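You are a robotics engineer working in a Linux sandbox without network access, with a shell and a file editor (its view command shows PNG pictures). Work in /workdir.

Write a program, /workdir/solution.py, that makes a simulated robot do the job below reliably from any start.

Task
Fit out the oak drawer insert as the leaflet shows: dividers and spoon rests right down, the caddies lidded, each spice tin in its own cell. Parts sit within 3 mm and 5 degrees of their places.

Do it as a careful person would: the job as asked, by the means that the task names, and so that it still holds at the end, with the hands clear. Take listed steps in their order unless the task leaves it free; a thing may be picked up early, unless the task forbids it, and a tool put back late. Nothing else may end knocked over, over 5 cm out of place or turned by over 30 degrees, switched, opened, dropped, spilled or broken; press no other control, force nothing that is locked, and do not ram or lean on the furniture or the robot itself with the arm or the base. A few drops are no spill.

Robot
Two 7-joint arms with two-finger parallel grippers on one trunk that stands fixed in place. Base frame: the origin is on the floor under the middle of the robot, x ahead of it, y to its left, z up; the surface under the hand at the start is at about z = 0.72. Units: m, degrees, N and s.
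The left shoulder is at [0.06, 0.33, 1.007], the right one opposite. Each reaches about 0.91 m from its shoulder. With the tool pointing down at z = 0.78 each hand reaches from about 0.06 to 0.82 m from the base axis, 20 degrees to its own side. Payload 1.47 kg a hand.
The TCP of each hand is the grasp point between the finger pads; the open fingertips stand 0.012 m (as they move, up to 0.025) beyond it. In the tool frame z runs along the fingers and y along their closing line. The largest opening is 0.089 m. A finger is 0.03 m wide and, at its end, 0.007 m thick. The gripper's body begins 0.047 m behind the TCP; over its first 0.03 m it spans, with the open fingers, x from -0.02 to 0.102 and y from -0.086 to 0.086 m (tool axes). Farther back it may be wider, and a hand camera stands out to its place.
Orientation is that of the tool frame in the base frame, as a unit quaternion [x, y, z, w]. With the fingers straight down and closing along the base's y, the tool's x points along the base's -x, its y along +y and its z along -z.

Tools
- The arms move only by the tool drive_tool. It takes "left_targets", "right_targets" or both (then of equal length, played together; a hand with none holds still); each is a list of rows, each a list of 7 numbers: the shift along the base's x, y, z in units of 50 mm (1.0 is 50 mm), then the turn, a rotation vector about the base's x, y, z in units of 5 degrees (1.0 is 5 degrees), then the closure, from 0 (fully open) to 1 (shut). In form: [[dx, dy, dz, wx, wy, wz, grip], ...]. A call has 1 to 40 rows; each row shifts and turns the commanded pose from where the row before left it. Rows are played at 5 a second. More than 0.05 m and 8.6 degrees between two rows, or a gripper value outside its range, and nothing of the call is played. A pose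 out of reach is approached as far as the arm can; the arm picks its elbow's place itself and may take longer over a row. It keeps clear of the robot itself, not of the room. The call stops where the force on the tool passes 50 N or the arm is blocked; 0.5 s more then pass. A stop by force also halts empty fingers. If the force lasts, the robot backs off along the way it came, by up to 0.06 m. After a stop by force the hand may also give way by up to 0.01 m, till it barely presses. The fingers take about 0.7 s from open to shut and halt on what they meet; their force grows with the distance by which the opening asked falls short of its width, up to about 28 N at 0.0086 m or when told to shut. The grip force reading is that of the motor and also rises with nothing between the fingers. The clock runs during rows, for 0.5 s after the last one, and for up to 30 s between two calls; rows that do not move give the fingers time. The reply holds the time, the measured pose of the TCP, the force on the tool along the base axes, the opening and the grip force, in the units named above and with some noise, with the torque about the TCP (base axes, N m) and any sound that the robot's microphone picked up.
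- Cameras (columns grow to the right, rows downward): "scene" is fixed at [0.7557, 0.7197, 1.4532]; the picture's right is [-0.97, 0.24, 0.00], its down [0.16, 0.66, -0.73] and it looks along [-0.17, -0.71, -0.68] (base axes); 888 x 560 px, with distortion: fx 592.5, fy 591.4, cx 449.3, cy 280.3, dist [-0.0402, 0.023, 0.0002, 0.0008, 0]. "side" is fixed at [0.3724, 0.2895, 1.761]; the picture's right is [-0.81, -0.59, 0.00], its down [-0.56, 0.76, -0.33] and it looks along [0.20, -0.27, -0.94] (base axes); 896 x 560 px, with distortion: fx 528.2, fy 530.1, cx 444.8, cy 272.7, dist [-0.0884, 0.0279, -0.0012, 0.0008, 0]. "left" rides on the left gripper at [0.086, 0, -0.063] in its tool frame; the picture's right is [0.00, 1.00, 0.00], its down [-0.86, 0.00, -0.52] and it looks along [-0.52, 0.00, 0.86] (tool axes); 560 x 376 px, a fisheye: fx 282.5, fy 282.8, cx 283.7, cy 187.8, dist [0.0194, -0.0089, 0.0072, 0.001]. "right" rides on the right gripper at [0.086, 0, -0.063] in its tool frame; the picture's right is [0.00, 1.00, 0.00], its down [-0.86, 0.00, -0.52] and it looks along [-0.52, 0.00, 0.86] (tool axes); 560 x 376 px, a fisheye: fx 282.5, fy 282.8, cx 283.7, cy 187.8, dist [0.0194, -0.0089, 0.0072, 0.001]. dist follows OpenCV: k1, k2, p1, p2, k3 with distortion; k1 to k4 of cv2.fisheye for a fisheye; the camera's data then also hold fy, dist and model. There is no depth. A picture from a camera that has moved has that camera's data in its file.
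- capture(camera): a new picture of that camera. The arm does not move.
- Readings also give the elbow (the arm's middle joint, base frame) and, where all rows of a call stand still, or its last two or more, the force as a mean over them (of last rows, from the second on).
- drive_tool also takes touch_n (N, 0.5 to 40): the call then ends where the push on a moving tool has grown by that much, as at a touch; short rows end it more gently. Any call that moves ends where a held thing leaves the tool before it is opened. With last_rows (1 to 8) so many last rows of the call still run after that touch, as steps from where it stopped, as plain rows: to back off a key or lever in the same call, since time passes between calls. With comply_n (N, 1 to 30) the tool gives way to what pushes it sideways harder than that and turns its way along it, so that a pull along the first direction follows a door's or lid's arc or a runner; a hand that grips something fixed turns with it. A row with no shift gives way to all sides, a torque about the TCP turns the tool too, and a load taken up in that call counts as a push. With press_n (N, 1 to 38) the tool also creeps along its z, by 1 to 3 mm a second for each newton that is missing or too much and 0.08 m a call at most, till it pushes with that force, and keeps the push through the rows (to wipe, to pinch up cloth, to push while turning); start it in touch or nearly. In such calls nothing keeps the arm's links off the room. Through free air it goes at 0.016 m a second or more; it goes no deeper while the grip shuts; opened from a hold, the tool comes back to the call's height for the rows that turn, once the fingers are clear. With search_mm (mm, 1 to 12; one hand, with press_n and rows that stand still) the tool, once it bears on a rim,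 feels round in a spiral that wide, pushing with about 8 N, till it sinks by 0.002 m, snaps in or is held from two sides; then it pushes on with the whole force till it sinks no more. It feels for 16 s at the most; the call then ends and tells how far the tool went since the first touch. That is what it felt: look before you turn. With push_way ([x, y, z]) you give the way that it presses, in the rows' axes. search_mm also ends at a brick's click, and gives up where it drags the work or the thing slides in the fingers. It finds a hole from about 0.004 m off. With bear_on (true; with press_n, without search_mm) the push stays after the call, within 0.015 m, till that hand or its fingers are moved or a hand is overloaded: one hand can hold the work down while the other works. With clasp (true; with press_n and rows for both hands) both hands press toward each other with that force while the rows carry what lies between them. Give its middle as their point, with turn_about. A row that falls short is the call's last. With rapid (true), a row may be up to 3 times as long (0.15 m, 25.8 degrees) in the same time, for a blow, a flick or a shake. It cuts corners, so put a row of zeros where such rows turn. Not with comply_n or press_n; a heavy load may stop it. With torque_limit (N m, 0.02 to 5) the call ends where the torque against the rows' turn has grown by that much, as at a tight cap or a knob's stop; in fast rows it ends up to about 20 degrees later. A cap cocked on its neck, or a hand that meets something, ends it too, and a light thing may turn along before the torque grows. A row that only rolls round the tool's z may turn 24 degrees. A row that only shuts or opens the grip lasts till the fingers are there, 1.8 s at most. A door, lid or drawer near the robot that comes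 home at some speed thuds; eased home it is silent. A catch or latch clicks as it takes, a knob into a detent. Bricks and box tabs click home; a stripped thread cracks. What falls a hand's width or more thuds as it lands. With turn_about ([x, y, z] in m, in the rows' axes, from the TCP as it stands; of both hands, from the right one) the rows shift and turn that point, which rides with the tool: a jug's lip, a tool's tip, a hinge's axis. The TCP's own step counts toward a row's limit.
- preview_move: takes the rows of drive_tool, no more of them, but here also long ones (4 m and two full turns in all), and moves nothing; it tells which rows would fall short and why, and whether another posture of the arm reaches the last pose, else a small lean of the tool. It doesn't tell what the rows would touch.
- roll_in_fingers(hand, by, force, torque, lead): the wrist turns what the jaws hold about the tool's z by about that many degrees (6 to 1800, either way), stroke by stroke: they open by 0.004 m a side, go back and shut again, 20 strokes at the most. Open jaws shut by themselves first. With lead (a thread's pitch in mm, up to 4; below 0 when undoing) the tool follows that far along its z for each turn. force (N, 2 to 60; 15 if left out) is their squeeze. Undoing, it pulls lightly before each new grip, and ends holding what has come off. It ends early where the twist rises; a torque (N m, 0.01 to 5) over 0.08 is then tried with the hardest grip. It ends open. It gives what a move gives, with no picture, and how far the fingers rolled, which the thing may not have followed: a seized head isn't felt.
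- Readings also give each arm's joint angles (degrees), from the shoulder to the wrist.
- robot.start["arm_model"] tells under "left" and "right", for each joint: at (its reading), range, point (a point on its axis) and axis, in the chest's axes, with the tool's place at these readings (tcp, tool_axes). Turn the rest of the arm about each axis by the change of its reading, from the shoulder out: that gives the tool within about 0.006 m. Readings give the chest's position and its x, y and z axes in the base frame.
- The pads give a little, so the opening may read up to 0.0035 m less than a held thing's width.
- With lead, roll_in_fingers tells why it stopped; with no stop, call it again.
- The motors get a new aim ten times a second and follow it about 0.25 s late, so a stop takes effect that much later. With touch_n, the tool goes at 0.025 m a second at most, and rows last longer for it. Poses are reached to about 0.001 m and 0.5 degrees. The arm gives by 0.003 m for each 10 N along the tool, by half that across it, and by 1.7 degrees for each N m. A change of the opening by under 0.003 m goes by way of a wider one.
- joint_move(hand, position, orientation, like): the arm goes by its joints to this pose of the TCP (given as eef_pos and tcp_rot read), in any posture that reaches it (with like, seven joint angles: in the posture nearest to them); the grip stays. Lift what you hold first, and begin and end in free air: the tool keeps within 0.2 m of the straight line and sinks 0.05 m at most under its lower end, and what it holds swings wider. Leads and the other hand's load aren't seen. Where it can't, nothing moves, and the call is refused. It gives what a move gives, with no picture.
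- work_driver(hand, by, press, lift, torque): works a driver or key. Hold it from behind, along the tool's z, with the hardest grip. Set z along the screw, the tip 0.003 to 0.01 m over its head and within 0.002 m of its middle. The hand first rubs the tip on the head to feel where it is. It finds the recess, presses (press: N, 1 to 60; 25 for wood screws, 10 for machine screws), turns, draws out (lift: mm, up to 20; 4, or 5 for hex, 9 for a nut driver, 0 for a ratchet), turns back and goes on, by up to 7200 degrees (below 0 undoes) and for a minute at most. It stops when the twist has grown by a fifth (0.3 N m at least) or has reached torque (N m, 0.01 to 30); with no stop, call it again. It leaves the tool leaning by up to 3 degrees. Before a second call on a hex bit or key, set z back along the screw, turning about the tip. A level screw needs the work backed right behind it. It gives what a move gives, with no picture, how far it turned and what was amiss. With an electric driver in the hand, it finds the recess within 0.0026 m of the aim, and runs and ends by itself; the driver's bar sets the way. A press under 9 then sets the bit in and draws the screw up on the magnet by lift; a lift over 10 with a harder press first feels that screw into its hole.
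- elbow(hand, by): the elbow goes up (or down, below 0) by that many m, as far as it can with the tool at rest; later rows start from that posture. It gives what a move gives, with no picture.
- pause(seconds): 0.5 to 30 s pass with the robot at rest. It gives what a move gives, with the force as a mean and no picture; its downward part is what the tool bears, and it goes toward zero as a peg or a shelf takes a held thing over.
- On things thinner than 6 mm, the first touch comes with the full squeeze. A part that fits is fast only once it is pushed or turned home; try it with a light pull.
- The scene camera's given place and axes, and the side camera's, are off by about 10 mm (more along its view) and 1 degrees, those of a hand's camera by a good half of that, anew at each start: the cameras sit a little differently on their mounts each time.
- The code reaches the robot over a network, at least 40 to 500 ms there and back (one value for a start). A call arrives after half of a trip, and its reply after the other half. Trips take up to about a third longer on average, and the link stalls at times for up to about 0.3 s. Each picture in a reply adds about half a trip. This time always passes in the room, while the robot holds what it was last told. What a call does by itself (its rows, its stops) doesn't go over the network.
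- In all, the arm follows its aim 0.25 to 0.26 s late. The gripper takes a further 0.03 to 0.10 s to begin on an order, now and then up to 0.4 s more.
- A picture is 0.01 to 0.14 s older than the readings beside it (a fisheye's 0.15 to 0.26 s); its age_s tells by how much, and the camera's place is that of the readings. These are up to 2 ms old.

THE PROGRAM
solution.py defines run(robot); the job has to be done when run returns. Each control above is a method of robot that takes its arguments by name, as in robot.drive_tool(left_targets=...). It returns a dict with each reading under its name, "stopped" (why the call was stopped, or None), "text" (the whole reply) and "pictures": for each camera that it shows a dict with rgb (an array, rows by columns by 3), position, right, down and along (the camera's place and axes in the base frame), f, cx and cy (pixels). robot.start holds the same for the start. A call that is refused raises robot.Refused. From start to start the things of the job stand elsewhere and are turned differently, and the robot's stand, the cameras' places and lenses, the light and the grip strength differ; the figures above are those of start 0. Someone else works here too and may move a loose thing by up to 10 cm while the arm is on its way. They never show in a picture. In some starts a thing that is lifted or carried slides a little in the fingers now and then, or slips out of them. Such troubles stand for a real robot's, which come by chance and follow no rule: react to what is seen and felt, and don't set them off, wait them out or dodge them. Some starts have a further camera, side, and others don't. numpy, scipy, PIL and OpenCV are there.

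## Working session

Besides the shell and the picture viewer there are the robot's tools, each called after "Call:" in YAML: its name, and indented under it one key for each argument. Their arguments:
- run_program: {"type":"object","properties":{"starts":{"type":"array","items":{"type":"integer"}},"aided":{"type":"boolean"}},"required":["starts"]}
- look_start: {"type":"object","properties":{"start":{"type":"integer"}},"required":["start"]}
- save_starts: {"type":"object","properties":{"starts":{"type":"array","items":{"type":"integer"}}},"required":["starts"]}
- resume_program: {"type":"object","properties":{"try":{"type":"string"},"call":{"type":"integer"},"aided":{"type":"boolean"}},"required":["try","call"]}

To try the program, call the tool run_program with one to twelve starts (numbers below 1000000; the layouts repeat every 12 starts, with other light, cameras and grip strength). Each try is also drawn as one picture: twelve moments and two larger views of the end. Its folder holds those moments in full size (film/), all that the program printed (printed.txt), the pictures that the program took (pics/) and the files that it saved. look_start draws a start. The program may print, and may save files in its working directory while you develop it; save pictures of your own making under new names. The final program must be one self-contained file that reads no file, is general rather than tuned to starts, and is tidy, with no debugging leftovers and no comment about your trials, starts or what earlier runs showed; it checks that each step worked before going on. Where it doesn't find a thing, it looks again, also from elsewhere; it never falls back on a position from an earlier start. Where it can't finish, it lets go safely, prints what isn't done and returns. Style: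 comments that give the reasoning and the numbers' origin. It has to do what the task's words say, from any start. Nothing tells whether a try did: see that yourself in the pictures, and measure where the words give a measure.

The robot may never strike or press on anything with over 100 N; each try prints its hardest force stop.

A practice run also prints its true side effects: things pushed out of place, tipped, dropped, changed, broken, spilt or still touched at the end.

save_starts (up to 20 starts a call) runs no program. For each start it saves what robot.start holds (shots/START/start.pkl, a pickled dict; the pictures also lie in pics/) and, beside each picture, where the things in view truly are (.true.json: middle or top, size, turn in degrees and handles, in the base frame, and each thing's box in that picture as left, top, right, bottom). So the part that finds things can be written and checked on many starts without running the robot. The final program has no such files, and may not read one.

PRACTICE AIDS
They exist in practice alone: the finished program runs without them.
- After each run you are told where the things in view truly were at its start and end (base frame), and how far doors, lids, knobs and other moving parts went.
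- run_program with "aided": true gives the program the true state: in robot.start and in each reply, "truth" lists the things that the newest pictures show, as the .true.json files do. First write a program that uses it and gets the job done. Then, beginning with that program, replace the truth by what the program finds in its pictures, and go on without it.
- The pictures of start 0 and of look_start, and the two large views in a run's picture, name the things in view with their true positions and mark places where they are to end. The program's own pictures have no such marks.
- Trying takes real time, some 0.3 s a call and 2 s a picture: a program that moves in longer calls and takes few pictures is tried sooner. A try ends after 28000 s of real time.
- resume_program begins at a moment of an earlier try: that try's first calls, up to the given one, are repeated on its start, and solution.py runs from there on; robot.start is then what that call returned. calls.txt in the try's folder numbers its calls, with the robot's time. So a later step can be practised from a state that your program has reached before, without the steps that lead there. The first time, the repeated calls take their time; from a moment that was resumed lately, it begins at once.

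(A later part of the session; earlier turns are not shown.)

```bash
cd /workdir && cat src/30_vision.py
```

```text
# ================================================================ seeing

def ramp(value, zero, one):
    return np.clip((value - zero) / (one - zero), 0, 1)


def likeness(rgb):
    """How much each white-balanced colour looks like each stuff, from 0 to 1 (last axis).

    Hue hardly changes with the light: red 4, walnut 19, oak 31, yellow 43, green 121 degrees.
    Oak and yellow both drift up a few degrees with brightness, and so does their border.
    """
    hsv = cv2.cvtColor(rgb.reshape(1, -1, 3), cv2.COLOR_RGB2HSV).reshape(rgb.shape)
    hue, saturation, value = (hsv[..., 0] + 60) % 360 - 60, hsv[..., 1], hsv[..., 2]
    tinted = ramp(saturation, 0.14, 0.3)
    murky = ramp(value, 22, 10)                 # too dark to have a hue
    brown = tinted * ramp(hue, -15, -3)
    pale = ramp(hue, 22.5, 26)
    golden = ramp(hue - 0.025 * value, 32, 35)
    red = brown * ramp(hue, 13, 9) * ramp(value, 50, 75)
    grey = np.maximum(1 - tinted, murky)
    return np.stack([grey, brown * pale * (1 - golden),
                     np.maximum((brown * (1 - pale) - red) * ramp(value, 160, 125), murky), red,
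                     ramp(saturation, 0.1, 0.22) * ramp(hue, 70, 95) * ramp(hue, 180, 155),
                     tinted * golden * ramp(hue, 65, 55) * ramp(value, 45, 70),
                     grey * ramp(value, 135, 95), np.maximum(grey, 0.6), grey], -1)


class View:
    """One picture of a hand's fisheye camera. Its mount is the hand's, which calibrate() refines."""

    def __init__(self, picture, hand):
        axes = np.array([picture[key] for key in ("right", "down", "along")]).T
        self.given = pose(1000 * np.array(picture["position"]), Rotation.from_matrix(axes).as_matrix())
        self.hand = hand
        self.focal = np.array([picture["f"], picture["fy"]])
        self.centre = np.array([picture["cx"], picture["cy"]])
        self.bend = [*np.array(picture["dist"])[::-1], 1]
        self.fingers = Thing(Shape(finger_solids(hand.opening, margin=1.5)), hand.at)
        rgb = cv2.GaussianBlur(np.asarray(picture["rgb"], np.float32), (0, 0), 0.6)
        # The table top and the fingers are grey: they give the white balance.
        some = rgb[::4, ::4].reshape(-1, 3)
        greys = some[(np.ptp(some, axis=1) < 0.22 * some.max(1)) & (np.abs(some.max(1) - 105) < 65)]
        if len(greys) > 300:
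            hand.white = np.median(greys / greys.mean(1, keepdims=True), 0)
        self.rgb = rgb / np.float32(hand.white)

    @property
    def frame(self):
        return self.given @ self.hand.mount_error

    def project(self, points):
        local = apply(inverse(self.frame), points)
        off_axis = np.hypot(local[..., 0], local[..., 1]) + 1e-9
        theta = np.arctan2(off_axis, local[..., 2])
        scale = theta * np.polyval(self.bend, theta ** 2) / off_axis
        return local[..., :2] * scale[..., None] * self.focal + self.centre

    def rays(self, pixels):
        flat = (pixels - self.centre) / self.focal
        theta = bent = np.linalg.norm(flat, axis=-1, keepdims=True)
        for _ in range(4):
            theta = bent / np.polyval(self.bend, theta ** 2)
        return np.concatenate([unit(flat) * np.sin(theta), np.cos(theta)], -1) @ self.frame[:3, :3].T

    def covers(self, pixels):
        """Inside the picture and inside the lens's image circle, which cuts off the corners."""
        return (((pixels > 5) & (pixels < np.array(self.rgb.shape[1::-1]) - 6)).all(-1)
                & (np.linalg.norm((pixels - self.centre) / self.focal, axis=-1) < 1.08))

    def colours(self, pixels):
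        return cv2.remap(self.rgb, np.float32(pixels), None, cv2.INTER_LINEAR, borderMode=cv2.BORDER_REPLICATE)


class Edges:
    """Where a thing's edges should show in a view, and where the picture has such edges near by.

    offsets and quality hold, for each visible edge point, the picture's steps along the edge's
    normal (pixels) and how well the colours on their two sides agree with the model.
    """

    def __init__(self, view, thing, scene, reach):
        self.view = view
        self.predict(thing, [thing, view.fingers] + [t for t in scene if t is not thing and t.at is not None])
        if len(self.points):
            self.measure(int(np.clip(reach * np.median(np.linalg.norm(self.gain, axis=1)), 3, 45)))

    def predict(self, thing, scene):
        view, shape, rotation = self.view, thing.shape, thing.at[:3, :3]
        eye = view.frame[:3, 3]
        points = apply(thing.at, shape.points)
        facing = np.einsum("nfk,nk->nf", shape.normals @ rotation.T, unit(eye - points))
        # A face seen at under 3 degrees blurs its two edges into one.
        sharp = (facing > 0).any(1) & ~((facing > 0) & (facing < 0.05)).any(1)
        shown = np.where(shape.smooth, facing.prod(1) < 0, sharp) & view.covers(view.project(points))
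        # A thing's foot is lost in its own shadow on the table.
        shown &= points[:, 2] > apply(thing.at, shape.points)[:, 2].min() + 0.5
        points, tangents, own = points[shown], shape.tangents[shown] @ rotation.T, shape.edge_stuff[shown]
        pixels = view.project(points)
        motion = (view.project(points[:, None] + 0.01 * np.eye(3)) - pixels[:, None]) / 0.01
        along = np.einsum("nk,nkp->np", tangents, motion)
        across = unit(along[:, ::-1] * [1, -1])
        probes = pixels + np.array([-1.5, 0, 1.5])[:, None, None] * across
        depth, stuff = (a.reshape(3, -1) for a in cast(scene, eye, view.rays(probes.reshape(-1, 2))))
        hidden = (np.linalg.norm(points - eye, axis=1) - depth > [[6], [0.7], [6]]).any(0)
        keep = (~hidden & (stuff[::2] == own).any(0)
                & (np.linalg.norm(along, axis=1) > 0.2 * np.linalg.norm(motion, axis=(1, 2))))
        self.points, self.pixels, self.across, self.own = points[keep], pixels[keep], across[keep], own[keep]
        self.sides = stuff[::2, keep]
        self.gain = np.einsum("nkp,np->nk", motion[keep], self.across)     # pixels per mm
        # Edges within one stuff show by shading alone, and so count for less.
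        self.weight = np.where(self.sides[0] != self.sides[1], 1.0, 0.4)

    def measure(self, reach):
        steps = np.arange(-reach - 2, reach + 2.1, 0.5)
        line = self.pixels[:, None] + steps[:, None] * self.across[:, None]
        along = self.across[:, None, ::-1] * [1, -1]
        rgb = sum(self.view.colours(line + s * along) for s in (-1, 0, 1)) / 3
        change = np.linalg.norm(rgb[:, 2:] - rgb[:, :-2], axis=2)
        before, peak, after = change[:, 2:-4], change[:, 3:-3], change[:, 4:-2]
        self.offsets = steps[4:-4] + 0.25 * (before - after) / np.minimum(before + after - 2 * peak, -1e-6)
        # The grain is some 2 grey levels, and shading changes by about 3 percent in a pixel.
        contrast = peak / (2.5 + 0.03 * np.linalg.norm(rgb[:, 4:-4], axis=2))
        self.quality = ramp(contrast, 0.5, 2.0) * ((peak >= before) & (peak > after))
        looks, rows = likeness(rgb), np.arange(len(rgb))
        for stuff, part in zip(self.sides, (slice(None, -8), slice(8, None))):
            # Something that isn't modelled may lie behind the thing: only its own colour is a must.
            doubt = np.where(stuff == self.own, 0.0, 0.35)[:, None]
            self.quality *= doubt + (1 - doubt) * looks[rows, part, stuff]
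        self.offsets[self.quality == 0] = 1e3

    def motion(self, pivot):
        """Pixels along each normal for a shift (mm) and a turn about the pivot (degrees)."""
        return np.hstack([self.gain, np.radians(np.cross(self.points - pivot, self.gain))])

    def match(self, expected, blur):
        """For each point the best step near where it is expected, and how good that is."""
        merit = self.quality * np.exp(-0.5 * ((self.offsets - expected[:, None]) / blur) ** 2)
        best = np.arange(len(merit)), merit.argmax(1)
        return self.offsets[best], merit[best]


def edges_of(thing, views, scene, reach):
    return [e for e in (Edges(view, thing, scene, reach) for view in views) if len(e.points) >= 8]


def align(edges, motions, doubt, offset, blurs):
    """The step that brings model edges onto picture edges: least squares, with outliers weighted
    down ever more tightly. doubt (one sigma) holds offset + step near zero where nothing shows."""
    step, prior = np.zeros(len(doubt)), np.diag(np.asarray(doubt, float) ** -2)
    for blur in blurs:
        matrix, vector = prior.copy(), -prior @ offset
        for e, motion in zip(edges, motions):
            found, merit = e.match(motion @ step, blur)
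            weighted = motion.T * (merit * e.weight / max(blur, 1))
            matrix += weighted @ motion
            vector += weighted @ found
        step = np.linalg.solve(matrix, vector)
    return step


def coarse_step(edges, motions, limits):
    """The best step on a grid within +-limits, for the up to three freedoms with a limit."""
    grid = np.array(list(itertools.product(*(np.linspace(-m, m, 15) if m else [0] for m in limits))), np.float32)
    score = np.zeros(len(grid))
    for e, motion in zip(edges, motions):
        rows = np.arange(0, len(motion), 1 + len(motion) * len(edges) // 700)
        slack = max(1.0, np.median(np.abs(motion) @ limits) / 14)       # half a grid cell, in pixels
        quality = ndimage.gaussian_filter1d(
            ndimage.maximum_filter1d(e.quality[rows], int(2 * slack) + 1), slack) * e.weight[rows, None]
        column = np.rint(2 * grid @ np.float32(motion[rows].T) + quality.shape[1] // 2).astype(int)
        score += np.pad(quality, ((0, 0), (1, 1)))[np.arange(len(rows)), np.clip(column + 1, 0, quality.shape[1] + 1)].sum(1)
    return grid[score.argmax()].astype(float)


def support(thing, views, scene):
    """The share of the thing's visible edges that the pictures bear out, and how many there are."""
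    edges = edges_of(thing, views, scene, 0)
    total = sum(e.weight.sum() for e in edges)
    return sum(e.match(np.zeros(len(e.points)), 1.3)[1] @ e.weight for e in edges) / (total + 5), total


def fit(thing, views, scene, doubt, search=None, axes=np.eye(3)):
    """Move a thing's pose onto its edges in the views, and return its support there.

    doubt and search give shifts and turns along the columns of axes: how uncertain the present
    pose is, and how far to try on a grid first.
    """
    basis = np.kron(np.eye(2), axes)
    moved = np.zeros(6)
    rounds = [(3, (3, 2, 1.5, 1)), (0, (1.5, 1, 0.8, 0.8))]
    if search is not None:
        rounds.insert(0, (max(search[:3]) * 1.4 + np.radians(max(search[3:])) * thing.shape.size.max() / 2, None))
    for reach, blurs in rounds:
        edges = edges_of(thing, views, scene, reach)
        if not edges:
            return 0.0
        motions = [e.motion(thing.middle) @ basis for e in edges]
        step = align(edges, motions, doubt, moved, blurs) if blurs else coarse_step(edges, motions, np.array(search))
        thing.at = nudged(thing.at, basis @ step, thing.middle)
        moved += step * bool(blurs)
    return support(thing, views, scene)[0]


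# Something that stands on a known level is free in x, y and yaw only.
STANDING = (5, 5, 0.01, 0.01, 0.01, 5)


def calibrate(insert, views, scene, hands):
    """Fit the insert's pose, height included, together with each camera's error on its mount
    (some 5 mm and 0.6 degrees). Views with the hand turned and tilted tell the two apart."""
    doubt = [10, 10, 10, 0.001, 0.001, 10] + [5, 5, 10, 0.6, 0.6, 0.6] * len(hands)
    moved = np.zeros(len(doubt))
    for reach, blurs in ((12, (8, 8, 6, 6, 4, 4)), (6, (4, 3, 3, 2, 2)), (3, (2, 1.5, 1, 1)), (0, (1, 0.8, 0.8))):
        edges, motions = edges_of(insert, views, scene, reach), []
        for e in edges:
            frame = e.view.frame
            own = -e.motion(frame[:3, 3]) @ np.kron(np.eye(2), frame[:3, :3])
            motions.append(np.hstack([e.motion(insert.middle)] + [own * (e.view.hand is h) for h in hands]))
        step = align(edges, motions, doubt, moved, blurs)
        moved += step
        insert.at = nudged(insert.at, step[:6], insert.middle)
        for hand, change in zip(hands, step[6:].reshape(-1, 6)):
            hand.mount_error = hand.mount_error @ pose(change[:3], turn(*change[3:]))
    return support(insert, views, scene)[0]


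PITCH = 2.0                             # mm to a pixel of a plan view


def directions(image, floor):
    """Edge directions as vectors of the doubled angle, of length 1 at a clear edge. Their product
    with a template's is positive for like edges, negative for crossing ones and 0 for grain."""
    image = np.atleast_3d(image)
    dx, dy = (np.atleast_3d(cv2.Sobel(image, cv2.CV_32F, *order, scale=1 / 8)) for order in ((1, 0), (0, 1)))
    xx, yy, xy = (dx * dx).sum(2), (dy * dy).sum(2), (dx * dy).sum(2)
    return np.dstack([xx - yy, 2 * xy]) / (xx + yy + floor ** 2)[..., None]


def plan_grid(low, high):
    return np.stack(np.meshgrid(*(np.arange(a, b + PITCH / 2, PITCH) for a, b in zip(low, high))), -1)


def plan_edges(views, grid, height, stuff, scene):
    """Edges of one stuff on a level plane, as a mean over views: those that truly lie at that
    height fall on one another, all others are smeared by parallax."""
    points = np.dstack([grid, np.full(grid.shape[:2], height)])
    total, count = np.zeros(grid.shape, np.float32), np.full(grid.shape[:2], 0.5, np.float32)
    for view in views:
        sight = points[::4, ::4] - view.frame[:3, 3]
        clear = (-unit(sight)[..., 2] > 0.55) & view.covers(view.project(points[::4, ::4]))
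        depth, _ = cast([view.fingers] + scene, view.frame[:3, 3], unit(sight[clear]))
        clear[clear] = depth > np.linalg.norm(sight[clear], axis=1) - 3
        if not clear.any():
            continue
        window = ndimage.find_objects(clear.astype(int))[0]
        patch = tuple(slice(4 * s.start, 4 * s.stop) for s in window)
        rgb = view.colours(view.project(points[patch]))
        clear = np.kron(clear[window], np.ones((4, 4), np.float32))[:len(rgb), :rgb.shape[1]]
        near_stuff = cv2.dilate(cv2.blur(likeness(rgb)[..., stuff], (2, 2)), np.ones((3, 3)))
        total[patch] += directions(rgb, 3 + 0.06 * np.linalg.norm(rgb, axis=2)) * (near_stuff * clear)[..., None]
        count[patch] += clear
    return cv2.GaussianBlur(total / count[..., None], (0, 0), 0.8)


def proposals(shape, stuff, lie, level, period, views, area, scene):
    """Likely poses (score, pose) of a shape that lies, turned by lie, on a level: its outline from
    above is tried at every place in the area and at every yaw up to its period."""
    corners = shape.corners @ lie.T
    base = pose([*-corners.mean(0)[:2], level - corners[:, 2].min()], lie)
    radius = PITCH * np.ceil(np.linalg.norm(np.ptp(corners[:, :2], axis=0)) / 2 / PITCH + 3)
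    patch = plan_grid([-radius] * 2, [radius] * 2)
    sky = 1e5
    depth, met = cast([Thing(shape, base)], sky * UP, unit(np.c_[patch.reshape(-1, 2), np.full(patch.size // 2, level - sky)]))
    heights = np.where(met == stuff, sky - depth - level, 0).reshape(patch.shape[:2]).astype(np.float32)
    rim = (heights > 0) & (ndimage.minimum_filter(heights, 3) == 0)
    height = np.percentile(heights[rim], 70)
    outline = cv2.GaussianBlur(np.float32(heights > 0.8 * height), (0, 0), 0.6)
    grid = plan_grid(np.array(area[0]) - radius, np.array(area[1]) + radius)
    seen = plan_edges(views, grid, level + height, stuff, scene)
    found = []
    for yaw in spread(0, period, min(8, 290 / radius)):     # a step moves the far end by 5 mm
        spin = cv2.getRotationMatrix2D((radius / PITCH,) * 2, -yaw, 1)
        template = np.float32(directions(cv2.warpAffine(outline, spin, outline.shape), 0.2))
        score = cv2.matchTemplate(seen, template, cv2.TM_CCORR) / np.linalg.norm(template, axis=2).sum()
        for _ in range(3):
            _, best, _, (column, row) = cv2.minMaxLoc(score)
            found.append((best, pose([*(grid[row, column] + radius), 0], turn(0, 0, yaw)) @ base))
            cv2.circle(score, (column, row), 8, -1, -1)
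    return found
```

```bash
cd /workdir && cat src/40_arms.py src/90_debug.py
```

```text
# ================================================================ the arms

WIDEST = 88.9
WRIST, REACH = 247, 712     # the last joint lies 247 mm behind the TCP and gets 725 mm from the shoulder
DOWNWARD = np.diag([1.0, -1.0, -1.0])


class Mishap(Exception):
    """A step didn't work; what it concerns has to be looked at again."""


def attitude(yaw, tilt_x=0.0, tilt_y=0.0):
    """The tool pointing down with its camera toward a bearing, then tilted about the base's x and y."""
    return turn(tilt_x, tilt_y, 0) @ turn(0, 0, yaw) @ DOWNWARD


class Hand:
    def __init__(self, name, side):
        self.name, self.side = name, side
        self.shoulder = np.array([60, 330 * side, 1007.0])
        self.closure, self.parked = 0.0, False
        self.mount_error, self.white = np.eye(4), np.ones(3)

    def read(self, reply):
        def get(key):
            return np.array(reply[f"{self.name}_{key}"])
        self.at = pose(1000 * get("eef_pos"), Rotation.from_quat(get("tcp_rot")).as_matrix())
        self.opening, self.squeeze = 1000 * float(get("opening")), float(get("finger_force"))
        self.force, self.joints = get("wrist_force"), get("joint angles")

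    def arm(self, tool):
        """From the shoulder to the wrist, were the tool at that pose."""
        return tool[:3, 3] - WRIST * tool[:3, 2] - self.shoulder

    def angles(self, tool):
        """Yaw and tilt as attitude() takes them, and how far the yaw is from the arm's own bearing.
        The last joint's stops lie where the camera points at the shoulder, so the yaw is unwrapped
        about that bearing: no turn between two such yaws runs into them."""
        axis = np.cross(-UP, tool[:3, 2])
        tilt = unit(axis) * angle(-UP, tool[:3, 2])
        camera, arm = turn(*-tilt) @ tool[:3, 0], self.arm(tool)
        bearing = np.degrees(np.arctan2(arm[1], arm[0]))
        twist = (np.degrees(np.arctan2(camera[1], camera[0])) - bearing + 180) % 360 - 180
        return np.array([bearing + twist, *tilt[:2]]), twist

    def holds(self, width):
        # The pads give by up to 3.5 mm.
        return self.squeeze > 3 and -4.5 < self.opening - width < 3.5


class Arms:
    """Both arms behind a few plain moves. All moves start from the measured pose."""

    def __init__(self, robot):
        self.robot = robot
        self.hands = self.left, self.right = Hand("left", 1), Hand("right", -1)
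        self.read(robot.start)

    def read(self, reply):
        for hand in self.hands:
            hand.read(reply)
        log_reply(reply)  #D
        return reply["stopped"]

    def play(self, rows, **options):
        """Play rows (mm and degrees) for one or both hands; returns why they were stopped, or None."""
        for first in range(0, max(map(len, rows.values())), 40):
            targets = {f"{hand.name}_targets": [[*map(float, row / np.repeat([50, 5], 3)), hand.closure]
                                                for row in own[first:first + 40]] for hand, own in rows.items()}
            stopped = self.read(self.robot.drive_tool(**targets, **options))
            if stopped:
                return stopped
        return None

    def move(self, targets, step=45, **options):
        """Straight to a pose for each hand, in rows of at most step mm and 8 degrees."""
        swings = {hand: (hand.angles(hand.at)[0], hand.angles(tool)[0]) for hand, tool in targets.items()}
        count = int(np.ceil(max(1, *(np.linalg.norm(tool[:3, 3] - hand.at[:3, 3]) / step for hand, tool in targets.items()),
                                *(np.abs(b - a).sum() / 8 for a, b in swings.values()))))
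        rows = {}
        for hand, tool in targets.items():
            hand.parked = False
            turns = [attitude(*a) for a in np.linspace(*swings[hand], count + 1)]
            rows[hand] = [np.r_[(tool[:3, 3] - hand.at[:3, 3]) / count, turn_vector(b @ a.T)]
                          for a, b in zip(turns, turns[1:])]
        return self.play(rows, **options)

    def errors(self, targets):
        return {hand: np.r_[tool[:3, 3] - hand.at[:3, 3], turn_vector(tool[:3, :3] @ hand.at[:3, :3].T)]
                for hand, tool in targets.items()}

    def settle(self, targets, within, tries=8):
        """Friction in the joints leaves a move 1 to 3 mm short, and a full correction overshoots:
        take up 70 percent of the error until it is within limits (three shifts, three turns)."""
        for _ in range(tries):
            errors = self.errors(targets)
            log("settle", [e.round(2).tolist() for e in errors.values()])  #D
            if all((np.abs(error) < within).all() for error in errors.values()):
                return True
            if self.play({hand: [0.7 * np.clip(error, -4, 4)] for hand, error in errors.items()}):
                break
        return False

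    def go(self, targets, step=45):
        """A move through free air, which has to arrive."""
        stopped = self.move(targets, step)
        if not stopped and any(np.linalg.norm(error[:3]) > 7 for error in self.errors(targets).values()):
            stopped = self.move(targets, step)
        if stopped or any(np.linalg.norm(error[:3]) > 9 for error in self.errors(targets).values()):
            raise Mishap(f"a move didn't arrive ({stopped or 'out of reach'})")

    def open_to(self, hands, opening):
        for hand in hands:
            hand.closure = float(np.clip(1 - opening / WIDEST, 0, 1))
        # The fingers may start 0.5 s late and need 0.7 s for their whole way.
        self.play({hand: [np.zeros(6)] * 4 for hand in hands})

    def look(self, hand):
        # A picture is up to 0.26 s older than the pose given with it: stand still first.
        self.play({hand: [np.zeros(6)]})
        reply = self.robot.capture(camera=hand.name)
        log_picture(reply, hand)  #D
        return View(reply["pictures"][hand.name], hand)

    def unwind(self, hand, tool):
        """Go to a pose by the joints, elbow up. Left to itself the elbow wanders sideways over
        many moves, where it can meet the wall."""
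        bearing = hand.angles(tool)[0][0] - hand.angles(tool)[1]
        self.read(self.robot.joint_move(
            hand=hand.name, position=(tool[:3, 3] / 1000).tolist(),
            orientation=Rotation.from_matrix(tool[:3, :3]).as_quat().tolist(),
            like=[float(-hand.side * bearing), -10, 0, 125, 0, 55, float(hand.side * hand.angles(tool)[1])]))


import time as _time, pickle as _pickle
_LOG = {"t": 0, "n": 0, "f": None, "truth": {}}
np.set_printoptions(suppress=True, linewidth=250, legacy="1.25")
def log(*a):
    if _LOG["f"] is None: _LOG["f"] = open("log.txt", "w")
    print("%6.1f c%d cpu%d" % (_LOG["t"], _LOG["n"], _time.process_time()), *a, file=_LOG["f"], flush=True)
def show(T): return "%.1f %.1f %.1f yaw %.1f tilt %.1f" % (*T[:3, 3], np.degrees(np.arctan2(T[1, 0], T[0, 0])), angle(T[:3, 2], UP))
def delta(A, B): return np.r_[A[:3, 3] - B[:3, 3], turn_vector(A[:3, :3] @ B[:3, :3].T)].round(2).tolist()
def log_reply(r):
    _LOG["n"] += _LOG["t"] > 0 or r["t"] > 0; _LOG["t"] = r["t"]
    snd = [l for l in r["text"].split("\n") if "sound" in l.lower() or "thud" in l or "heard" in l]
    log("  >", *["%s %s o%.1f/%.0f F%s j%s" % (h[0], (1000 * np.array(r[h + "_eef_pos"])).round(1).tolist(), 1000 * r[h + "_opening"], r[h + "_finger_force"], np.round(r[h + "_wrist_force"]).astype(int).tolist(), np.round(r[h + "_joint angles"]).astype(int)[[2, 5, 6]].tolist()) for h in ("left", "right")], r["stopped"] or "", snd or "")
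def log_picture(r, hand):
    _LOG["n"] += 1
    with open("pics.pkl", "ab") as f:
        _pickle.dump(dict(n=_LOG["n"], hand=hand.name, at=hand.at, opening=hand.opening, mount=hand.mount_error, truth=r.get("truth"), scene=[(t.name, t.at) for t in _LOG["job"].scene()], table=_LOG["job"].table), f)
    for t in r.get("truth") or []:
        key = (t["name"], tuple(t["centre"]), t["yaw"], t["tilt"])
        if key not in _LOG["truth"]: _LOG["truth"][key] = 1; log("  truth", *key)
_init = Job.__init__
def _hook(self, robot): _LOG["job"] = self; _init(self, robot)
Job.__init__ = _hook
```

```bash
cd /workdir && cat src/50_job.py
```

```text
# ================================================================ the job

SEEN = 0.4              # support above which a fit is believed; false fits stay under about 0.35
SAFE = 150              # mm over the table at which an empty hand travels: the lids' knobs end at 90
GAP, RELEASE = 5, 2.5   # mm between each pad and a part on the way in, and on letting go
SQUEEZE = 10            # the grip is at its hardest when asked for 8.6 mm less than the width
BENCH = ((240, -570), (860, 490))       # the part of the table that the hands can reach


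class Part(Thing):
    def __init__(self, kind):
        super().__init__(kind.shape, None, kind.name)
        self.kind = kind
        self.seat = None                # its pose in the insert, once it is there


Plan = collections.namedtuple("Plan", "cost holds width picks place")


class Job:
    def __init__(self, robot):
        self.arms = Arms(robot)
        self.table = 720.0              # as given; calibrate() measures it
        self.insert = Part(INSERT)
        self.parts = [Part(kind) for kind, _ in LEAFLET]
        self.filled = {}                # step of the leaflet: the part that fills its place
        self.racks = []

    # ------------------------------------------------------------ getting about

    def scene(self, *without):
        return [t for t in [self.insert] + self.parts if t.at is not None and t not in without]

    def lifted(self, tool, height):
        """The tool's pose raised, if need be, till all of the hand is that high over the table."""
        return raised(tool, max(0, self.table + height - apply(tool, hand_points(WIDEST / 2))[:, 2].min()))

    def travel(self, targets):
        """Take empty hands up, across and down, with the other one out of the way."""
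        for hand in self.arms.hands:
            if hand not in targets:
                self.park(hand)
        self.rise(targets)
        over = {hand: self.lifted(tool, SAFE - 30) for hand, tool in targets.items()}
        self.arms.go(over)
        if any(over[hand][2, 3] > tool[2, 3] + 1 for hand, tool in targets.items()):
            self.arms.go(targets, 25)

    def rise(self, hands):
        if any(self.lifted(hand.at, SAFE - 40)[2, 3] > hand.at[2, 3] for hand in hands):
            self.arms.move({hand: self.lifted(hand.at, SAFE - 30) for hand in hands}, 25)

    def park(self, hand):
        if not hand.parked:
            self.rise([hand])
            self.arms.unwind(hand, pose((400, 340 * hand.side, self.table + 250), attitude(0)))
            hand.parked = True

    def view_from(self, hand, x, y, height, yaw, tilt_x, tilt_y):
        self.travel({hand: pose((x, y, self.table + height), attitude(yaw, tilt_x, tilt_y))})
        return self.arms.look(hand)

    def survey(self):
        """Pictures of the whole bench, each hand over its own half. The camera looks 31 degrees
        back toward the fingers, so a tool tilted outward by nearly that looks straight down."""
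        stations = [(420, 330, 210, 0, 0, -20), (580, 390, 190, 0, 0, -25), (720, 350, 190, 0, 0, -30),
                    (720, 180, 190, 0, 0, -30), (690, 30, 190, 0, -10, -30), (560, 190, 190, 0, 0, -25),
                    (540, 20, 210, 0, 0, -25), (450, 120, 170, 0, 0, -10)]
        return [self.view_from(hand, x, y * hand.side, height, yaw, tilt_x * hand.side, tilt_y)
                for hand in self.arms.hands for x, y, height, yaw, tilt_x, tilt_y in stations]

    def views_round_insert(self):
        """Near views of the insert with the hands turned and tilted every way, for calibrate()."""
        x, y, _ = self.insert.middle
        stations = [(0, 150, 150, -100, -20, 0), (20, 70, 140, -125, 0, 0), (-20, 140, 130, 0, 0, -10),
                    (0, 120, 150, 90, 0, 0), (0, 190, 140, 100, 20, 0)]
        return [self.view_from(hand, x + dx, y + dy * hand.side, height, yaw * hand.side, tilt_x * hand.side, tilt_y)
                for hand in self.arms.hands[::-1] for dx, dy, height, yaw, tilt_x, tilt_y in stations]

    def views_about(self, spot):
        """Views down on a spot from around it, by the nearer hand."""
        hand = self.arms.left if spot[1] > 0 else self.arms.right
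        x, y = np.clip(spot[:2], (400, -440), (760, 420))
        return [self.view_from(hand, x + dx, y + dy, 180, 0, tilt_x, -25)
                for dx, dy, tilt_x in ((-110, 0, 0), (-50, 60, -10), (-50, -60, 10), (-10, 0, 0))]

    # ------------------------------------------------------------ finding things

    def overlaps(self, part):
        points = apply(part.at, part.shape.points[::3])
        return any((other.distance(points) < -1.5).mean() > 0.03 or np.linalg.norm(other.middle - part.middle) < 12
                   for other in self.scene(part) if other is not self.insert or part.kind is not INSERT)

    def find(self, kind, views, area=BENCH):
        """Look for all parts of a kind whose whereabouts are unknown, best evidence first."""
        missing = [p for p in [self.insert] + self.parts if p.kind is kind and p.at is None]
        if not missing:
            return
        # The dividers stand in racks, 5 mm over the table.
        level = self.table + 5 * (kind in (LONG, CROSS))
        lie, period = kind.lies[0]
        tried, candidates = [], []
        for _, at in sorted(proposals(kind.shape, kind.stuff, lie, level, period, views, area, self.scene()),
                            key=lambda proposal: -proposal[0]):
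            if len(tried) < 4 * len(missing) + 2 and not any(
                    np.linalg.norm(at[:3, 3] - other[:3, 3]) < 12
                    and (period < 90 or abs(np.sin(np.radians(angle(at[:3, 0], other[:3, 0]) * 180 / period))) < 0.4)
                    for other in tried):
                tried.append(at)
                trial = Thing(kind.shape, at)
                candidates.append((fit(trial, views, self.scene(), (5, 5, 1, 0.01, 0.01, 5)), trial.at))
        for score, at in sorted(candidates, key=lambda candidate: -candidate[0]):
            log("candidate", kind.name, round(score, 2), show(at))  #D
            if missing and score > SEEN:
                missing[0].at = at
                if self.overlaps(missing[0]):
                    missing[0].at = None
                else:
                    missing.pop(0)

    def find_all(self, views):
        for kind in dict.fromkeys(kind for kind, _ in LEAFLET):
            self.find(kind, views)

    def take_stock(self):
        """Find the insert, calibrate the cameras on it, and find the parts."""
        for hand in self.arms.hands:
            self.park(hand)
        views = self.survey()
        _, self.insert.at = max(proposals(INSERT.shape, OAK, np.eye(3), self.table, 180, views, BENCH, []),
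                                key=lambda proposal: proposal[0])
        views += self.views_round_insert()
        calibrate(self.insert, views, [], self.arms.hands)
        # Its outline is the same either way round; the grooves and the channel aren't.
        either = [Thing(INSERT.shape, self.insert.at @ pose(rotation=turn(0, 0, yaw))) for yaw in (0, 180)]
        self.insert.at = max(either, key=lambda way: support(way, views, [])[0]).at
        if calibrate(self.insert, views, [], self.arms.hands) < SEEN:
            raise Mishap("the insert isn't to be seen")
        self.table = self.insert.at[2, 3]
        log("insert", show(self.insert.at), [np.r_[h.mount_error[:3, 3], turn_vector(h.mount_error[:3, :3])].round(2) for h in self.arms.hands])  #D
        self.find_all(views)
        for part in self.scene():
            if part.kind in (LONG, CROSS):
                rack = box(OAK, 0.9 * part.shape.size[0], 34, (self.table - part.at[2, 3], 10))
                self.racks.append(Thing(Shape([rack]), part.at))

    def move_insert(self, at):
        self.insert.at = at
        for part in self.parts:
            if part.seat is not None:
                part.at = at @ part.seat

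    def check_insert(self, views):
        """Refine the insert's pose in new views; it is loose and may have been pushed."""
        trial = Thing(INSERT.shape, self.insert.at)
        score = fit(trial, views, self.scene(self.insert), (1, 1, 0.01, 0.01, 0.01, 0.3))
        log("insert fit", round(score, 2), delta(trial.at, self.insert.at))  #D
        if score < SEEN:
            raise Mishap("the insert isn't where it was")
        self.move_insert(trial.at)

    # ------------------------------------------------------------ choosing a grip

    def clearance(self, tools, opening, part):
        """For each tool pose, the hand's distance from all but the part (up to 8 mm)."""
        points = np.stack([apply(tool, hand_points(opening)) for tool in tools])
        distance = np.minimum(points[..., 2] - self.table, 8)
        # Beyond the kit stand things that aren't modelled (the leaflet, the wall): the hand keeps
        # within a funnel that opens upward from 50 mm outside the outermost parts' middles.
        spots = np.array([t.at[:2, 3] for t in self.scene() + self.racks])
        outside = np.maximum(points[..., :2] - spots.max(0), spots.min(0) - [200, 0] - points[..., :2]).max(2)
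        distance = np.minimum(distance, 50 + 0.4 * (points[..., 2] - self.table) - outside)
        low = points[..., 2] < self.table + 110
        points, nearest = points[low], distance[low]
        for thing in self.scene(part) + self.racks:
            local = apply(inverse(thing.at), points)
            near = np.flatnonzero((np.abs(local - thing.shape.middle) < thing.shape.size / 2 + 8).all(1))
            for some in np.array_split(near, len(near) // 20000 + 1):
                nearest[some] = np.minimum(nearest[some], thing.shape.distance(local[some]))
        distance[low] = nearest
        return distance.min(1)

    def strain(self, hand, tool):
        """How awkward a pose is for an arm; inf where it is out of reach, now or 70 mm higher."""
        reach = max(np.linalg.norm(hand.arm(tool) + lift * UP) for lift in (0, 70))
        twist, tilt = abs(hand.angles(tool)[1]), angle(tool[:3, 2], -UP)
        if reach > REACH or twist > 135 or tilt > 52:
            return np.inf
        return (max(0, reach - 660) / 25) ** 2 + (twist / 100) ** 4 + (tilt / 25) ** 2

    def pose_costs(self, hand, tools, opening, part):
        costs = np.array([self.strain(hand, tool) for tool in tools])
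        usable = np.flatnonzero(np.isfinite(costs))
        if len(usable):
            room = self.clearance([tools[i] for i in usable], opening, part)
            costs[usable] += np.where(room > 1, 12 / np.maximum(room, 1), np.inf)
        return costs

    def plan(self, part, place):
        """The easiest hand and grip that suit both where the part is and its place, or None."""
        if part.kind is LONG:
            return self.plan_two_hands(part, place)
        plans, symmetries = [], part.kind.symmetries
        for hand, grip in itertools.product(self.arms.hands, part.kind.grips):
            if angle(place[:3, :3] @ grip.tool[:3, 2], -UP) > 52:
                continue
            picks = self.pose_costs(hand, [part.at @ s @ grip.tool for s in symmetries], grip.width + 2 * GAP, part)
            if np.isinf(picks.min()):
                continue
            puts = self.pose_costs(hand, [place @ s @ grip.tool for s in symmetries], grip.width + 2 * RELEASE, part)
            for i, j in itertools.product(np.flatnonzero(np.isfinite(picks)), np.flatnonzero(np.isfinite(puts))):
                end = place @ symmetries[j] @ symmetries[i].T
                # Of equal ways, the one that turns the part least.
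                cost = picks[i] + puts[j] + 60 / min(grip.contact, 20) + angle(end[:3, 0], part.at[:3, 0]) / 60
                hold = symmetries[i] @ grip.tool
                plans.append(Plan(cost, {hand: hold}, grip.width, {hand: part.at @ hold}, end))
        return min(plans, key=lambda plan: plan.cost, default=None)

    def plan_two_hands(self, part, place):
        """A long divider goes in both hands, which sets each end as well as one hand sets a small
        part. Cameras face inward. For reach the wrists swing outward, and where that isn't enough
        the divider is leaned toward the robot about its foot, as far as the rack's play allows."""
        plans = []
        toward_left = np.sign(part.at[1, 0])
        for swing, lean in itertools.product((10, 15, 20, 25, 30), (0, 2, 4, 5, 6, 7, 8)):
            holds = {}
            for hand in self.arms.hands:
                end = hand.side * toward_left
                holds[hand] = LONG.grip((0, 0, 90 - 90 * end), 8, np.array([158 * end, 0, 33]), swing).tool
            leaned = part.at @ pose(rotation=turn(-lean * toward_left, 0, 0))
            picks = {hand: leaned @ hold for hand, hold in holds.items()}
            cost = 2 * lean + sum(self.pose_costs(hand, [picks[hand]], 8 + 2 * GAP, part)[0]
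                              + self.pose_costs(hand, [place @ hold], 8 + 2 * RELEASE, part)[0]
                              for hand, hold in holds.items())
            if np.isfinite(cost):
                plans.append(Plan(cost, holds, 8, picks, place))
        return min(plans, key=lambda plan: plan.cost, default=None)

    # ------------------------------------------------------------ handling a part

    def top_under(self, points, part):
        """Height of the highest thing within 12 mm of the verticals through some points."""
        top = self.table
        for thing in self.scene(part) + self.racks:
            corners = apply(thing.at, thing.shape.corners)
            outline = cv2.convexHull(np.float32(corners[:, :2]))
            if any(cv2.pointPolygonTest(outline, (float(x), float(y)), True) > -12 for x, y in points[:, :2]):
                top = max(top, corners[:, 2].max())
        return top

    def approach(self, part, place):
        """Bring the open fingers to just above a part and look at it once more from there."""
        for _ in range(3):
            plan = self.plan(part, place)
            if plan is None:
                raise Mishap(f"no grip suits the {part.name}")
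            log("plan", part.name, round(plan.cost, 1), {h.name: (h.angles(t)[0].round(), round(np.linalg.norm(h.arm(t))), plan.holds[h][:3, 3].round()) for h, t in plan.picks.items()})  #D
            top = apply(part.at, part.shape.corners)[:, 2].max() - self.table
            for hand in plan.holds:
                hand.closure = 0.0 if part.kind in (LONG, CROSS) else float(max(0, 1 - (plan.width + 40) / WIDEST))
            self.travel({hand: self.lifted(tool, max(top, 60) + 12) for hand, tool in plan.picks.items()})
            believed = part.at
            views = [self.arms.look(hand) for hand in plan.holds]
            score = fit(part, views, self.scene(), (3, 3, 0.3, 0.01, 0.01, 3), (6, 6, 0, 0, 0, 6 * (part.kind is not LONG)))
            log("pick fit", round(score, 2), delta(part.at, believed))  #D
            if score < SEEN:
                raise Mishap(f"the {part.name} isn't where it was")
            if np.abs(apply(part.at, part.shape.corners) - apply(believed, part.shape.corners)).max() < 4:
                return plan._replace(picks={h: part.at @ inverse(believed) @ t for h, t in plan.picks.items()})
        raise Mishap(f"the {part.name} keeps moving")

    def pick(self, part, plan):
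        """Close on the part; returns each tool's pose in the part's frame."""
        arms, hands = self.arms, list(plan.holds)
        arms.open_to(hands, plan.width + 2 * GAP)
        top = apply(part.at, part.shape.corners)[:, 2].max() - self.table
        above = {hand: self.lifted(tool, top + 3) for hand, tool in plan.picks.items()}
        if arms.move(above, 5, touch_n=5):
            raise Mishap(f"the fingers met something over the {part.name}")
        arms.settle(above, (1.2, 1.2, 2, 1, 1, 1), 4)
        if arms.move(plan.picks, 4, touch_n=5):
            raise Mishap(f"the fingers met something beside the {part.name}")
        arms.settle(plan.picks, (1, 1, 0.8, 1, 1, 1), 4)
        holds = {}
        for hand in hands:
            # The pads centre the part and square it up; only errors within their plane remain.
            error = inverse(plan.picks[hand]) @ hand.at
            holds[hand] = plan.holds[hand] @ pose(error[:3, 3] * [1, 0, 1], turn(0, turn_vector(error[:3, :3])[1], 0))
        arms.open_to(hands, plan.width - SQUEEZE)
        self.check_hold(part, hands, plan.width)
        return holds

    def check_hold(self, part, hands, width):
        if not all(hand.holds(width) for hand in hands):
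            raise Mishap(f"the {part.name} isn't in the fingers")

    def carry(self, part, holds, width, at, step=25):
        """Move a held part to a pose."""
        try:
            self.arms.go({hand: at @ hold for hand, hold in holds.items()}, step)
        finally:
            self.follow(part, holds)
        self.check_hold(part, holds, width)

    def follow(self, part, holds):
        hand, hold = next(iter(holds.items()))
        part.at = hand.at @ inverse(hold)

    def look_in_hand(self, part, holds, place):
        """Measure how the part now lies in the fingers, and where its place is, in one picture."""
        views = [self.arms.look(hand) for hand in holds]
        self.follow(part, holds)
        if part.kind not in (LONG, CROSS):
            (hand,), believed = holds, part.at
            score = fit(part, views, self.scene(), (3, 0.3, 3, 0.5, 3, 3 if part.kind is LID else 0.5),
                        (5, 0, 5, 0, 6, 0), hand.at[:3, :3])
            log("hand fit", round(score, 2), delta(inverse(hand.at) @ part.at, inverse(hand.at) @ believed))  #D
            if score < SEEN:
                raise Mishap(f"the {part.name} isn't to be seen in the fingers")
            holds[hand] = inverse(part.at) @ hand.at
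        before = self.insert.at
        self.check_insert(views)
        return self.insert.at @ inverse(before) @ place

    def lower(self, part, holds, width, place, depth):
        """Put a held part down into a place that is depth deep; returns how far short it stopped."""
        arms = self.arms
        self.carry(part, holds, width, raised(place, depth + 4), 5)
        mouth = {hand: raised(place, depth + 3) @ hold for hand, hold in holds.items()}
        # The tightest places leave 0.5 mm a side and 1.5 mm of chamfer; 0.25 degrees is 0.45 mm at a cross divider's end.
        arms.settle(mouth, (0.5, 0.5, 1.5, 0.6, 0.6, 0.25 if part.kind is CROSS else 0.6), 10)
        self.check_hold(part, holds, width)
        for force in (8, 12):
            stopped = arms.move({hand: raised(place, -3) @ hold for hand, hold in holds.items()}, 3, touch_n=force)
            self.follow(part, holds)
            short = max((hand.at @ inverse(hold))[2, 3] for hand, hold in holds.items()) - place[2, 3]
            log("lowered", stopped, round(short, 2), [(h.force, delta(h.at @ inverse(hold), place)) for h, hold in holds.items()])  #D
            if short < 1:
                break
        return short

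    def fit_part(self, part, seat):
        """Take a part from where it is to a place given in the insert's frame."""
        arms = self.arms
        plan = self.approach(part, self.insert.at @ seat)
        holds, place = self.pick(part, plan), plan.place
        depth = PLUG if part.kind is LID else RIM - seat[2, 3]
        path = np.vstack([apply(at, part.shape.corners) for at in (part.at, place)]).reshape(2, -1, 3)
        swept = np.vstack(np.linspace(*path, 30))
        height = max(self.top_under(swept, part), place[2, 3] + depth) + 12
        self.carry(part, holds, plan.width, raised(part.at, height - part.at[2, 3]), 12)
        self.carry(part, holds, plan.width, raised(place, height - place[2, 3]))
        for _ in range(3):
            place = self.look_in_hand(part, holds, place)
            if self.lower(part, holds, plan.width, place, depth) < 2:
                break
            self.carry(part, holds, plan.width, raised(place, depth + 12), 8)
        else:
            raise Mishap(f"the {part.name} doesn't go down")
        arms.open_to(holds, plan.width + 2 * RELEASE)
        arms.move({hand: self.lifted(hand.at, 105) for hand in holds}, 10)
        arms.open_to(holds, WIDEST)
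        part.at = place
        views = [arms.look(hand) for hand in holds]
        score = fit(part, views, self.scene(), (1, 1, 1, 0.5, 0.5, 1))
        log("seat fit", round(score, 2), delta(part.at, place))  #D
        part.seat = inverse(self.insert.at) @ part.at

    def run(self):
        self.take_stock()
        for step, (kind, seat) in enumerate(LEAFLET):
            if kind is LID:
                caddy = min((p for p in self.parts if p.kind is CADDY), key=lambda p: np.linalg.norm(p.seat[:2, 3] - seat[:2, 3]))
                seat = pose([*caddy.seat[:2, 3], seat[2, 3]], turn(0, 0, np.degrees(np.arctan2(caddy.seat[1, 0], caddy.seat[0, 0]))))
            for attempt in range(3):
                free = [p for p in self.parts if p.kind is kind and p.seat is None and p.at is not None]
                if not free:
                    self.find(kind, self.survey())
                    continue
                part = min(free, key=lambda p: np.linalg.norm(p.middle[:2] - (300, 0)))
                try:
                    log("==== step", step, kind.name)  #D
                    self.fit_part(part, seat)
                    break
                except Mishap as mishap:
                    print(step, mishap)
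                    log("MISHAP", mishap)  #D
                    spot, part.at = part.middle, None
                    self.arms.open_to(self.arms.hands, WIDEST)
                    self.find(kind, self.views_about(spot))
            else:
                print("not done:", kind.name)
                if kind in (LONG, CROSS, CADDY):
                    break
        for hand in self.arms.hands:
            self.park(hand)


def run(robot):
    Job(robot).run()
```

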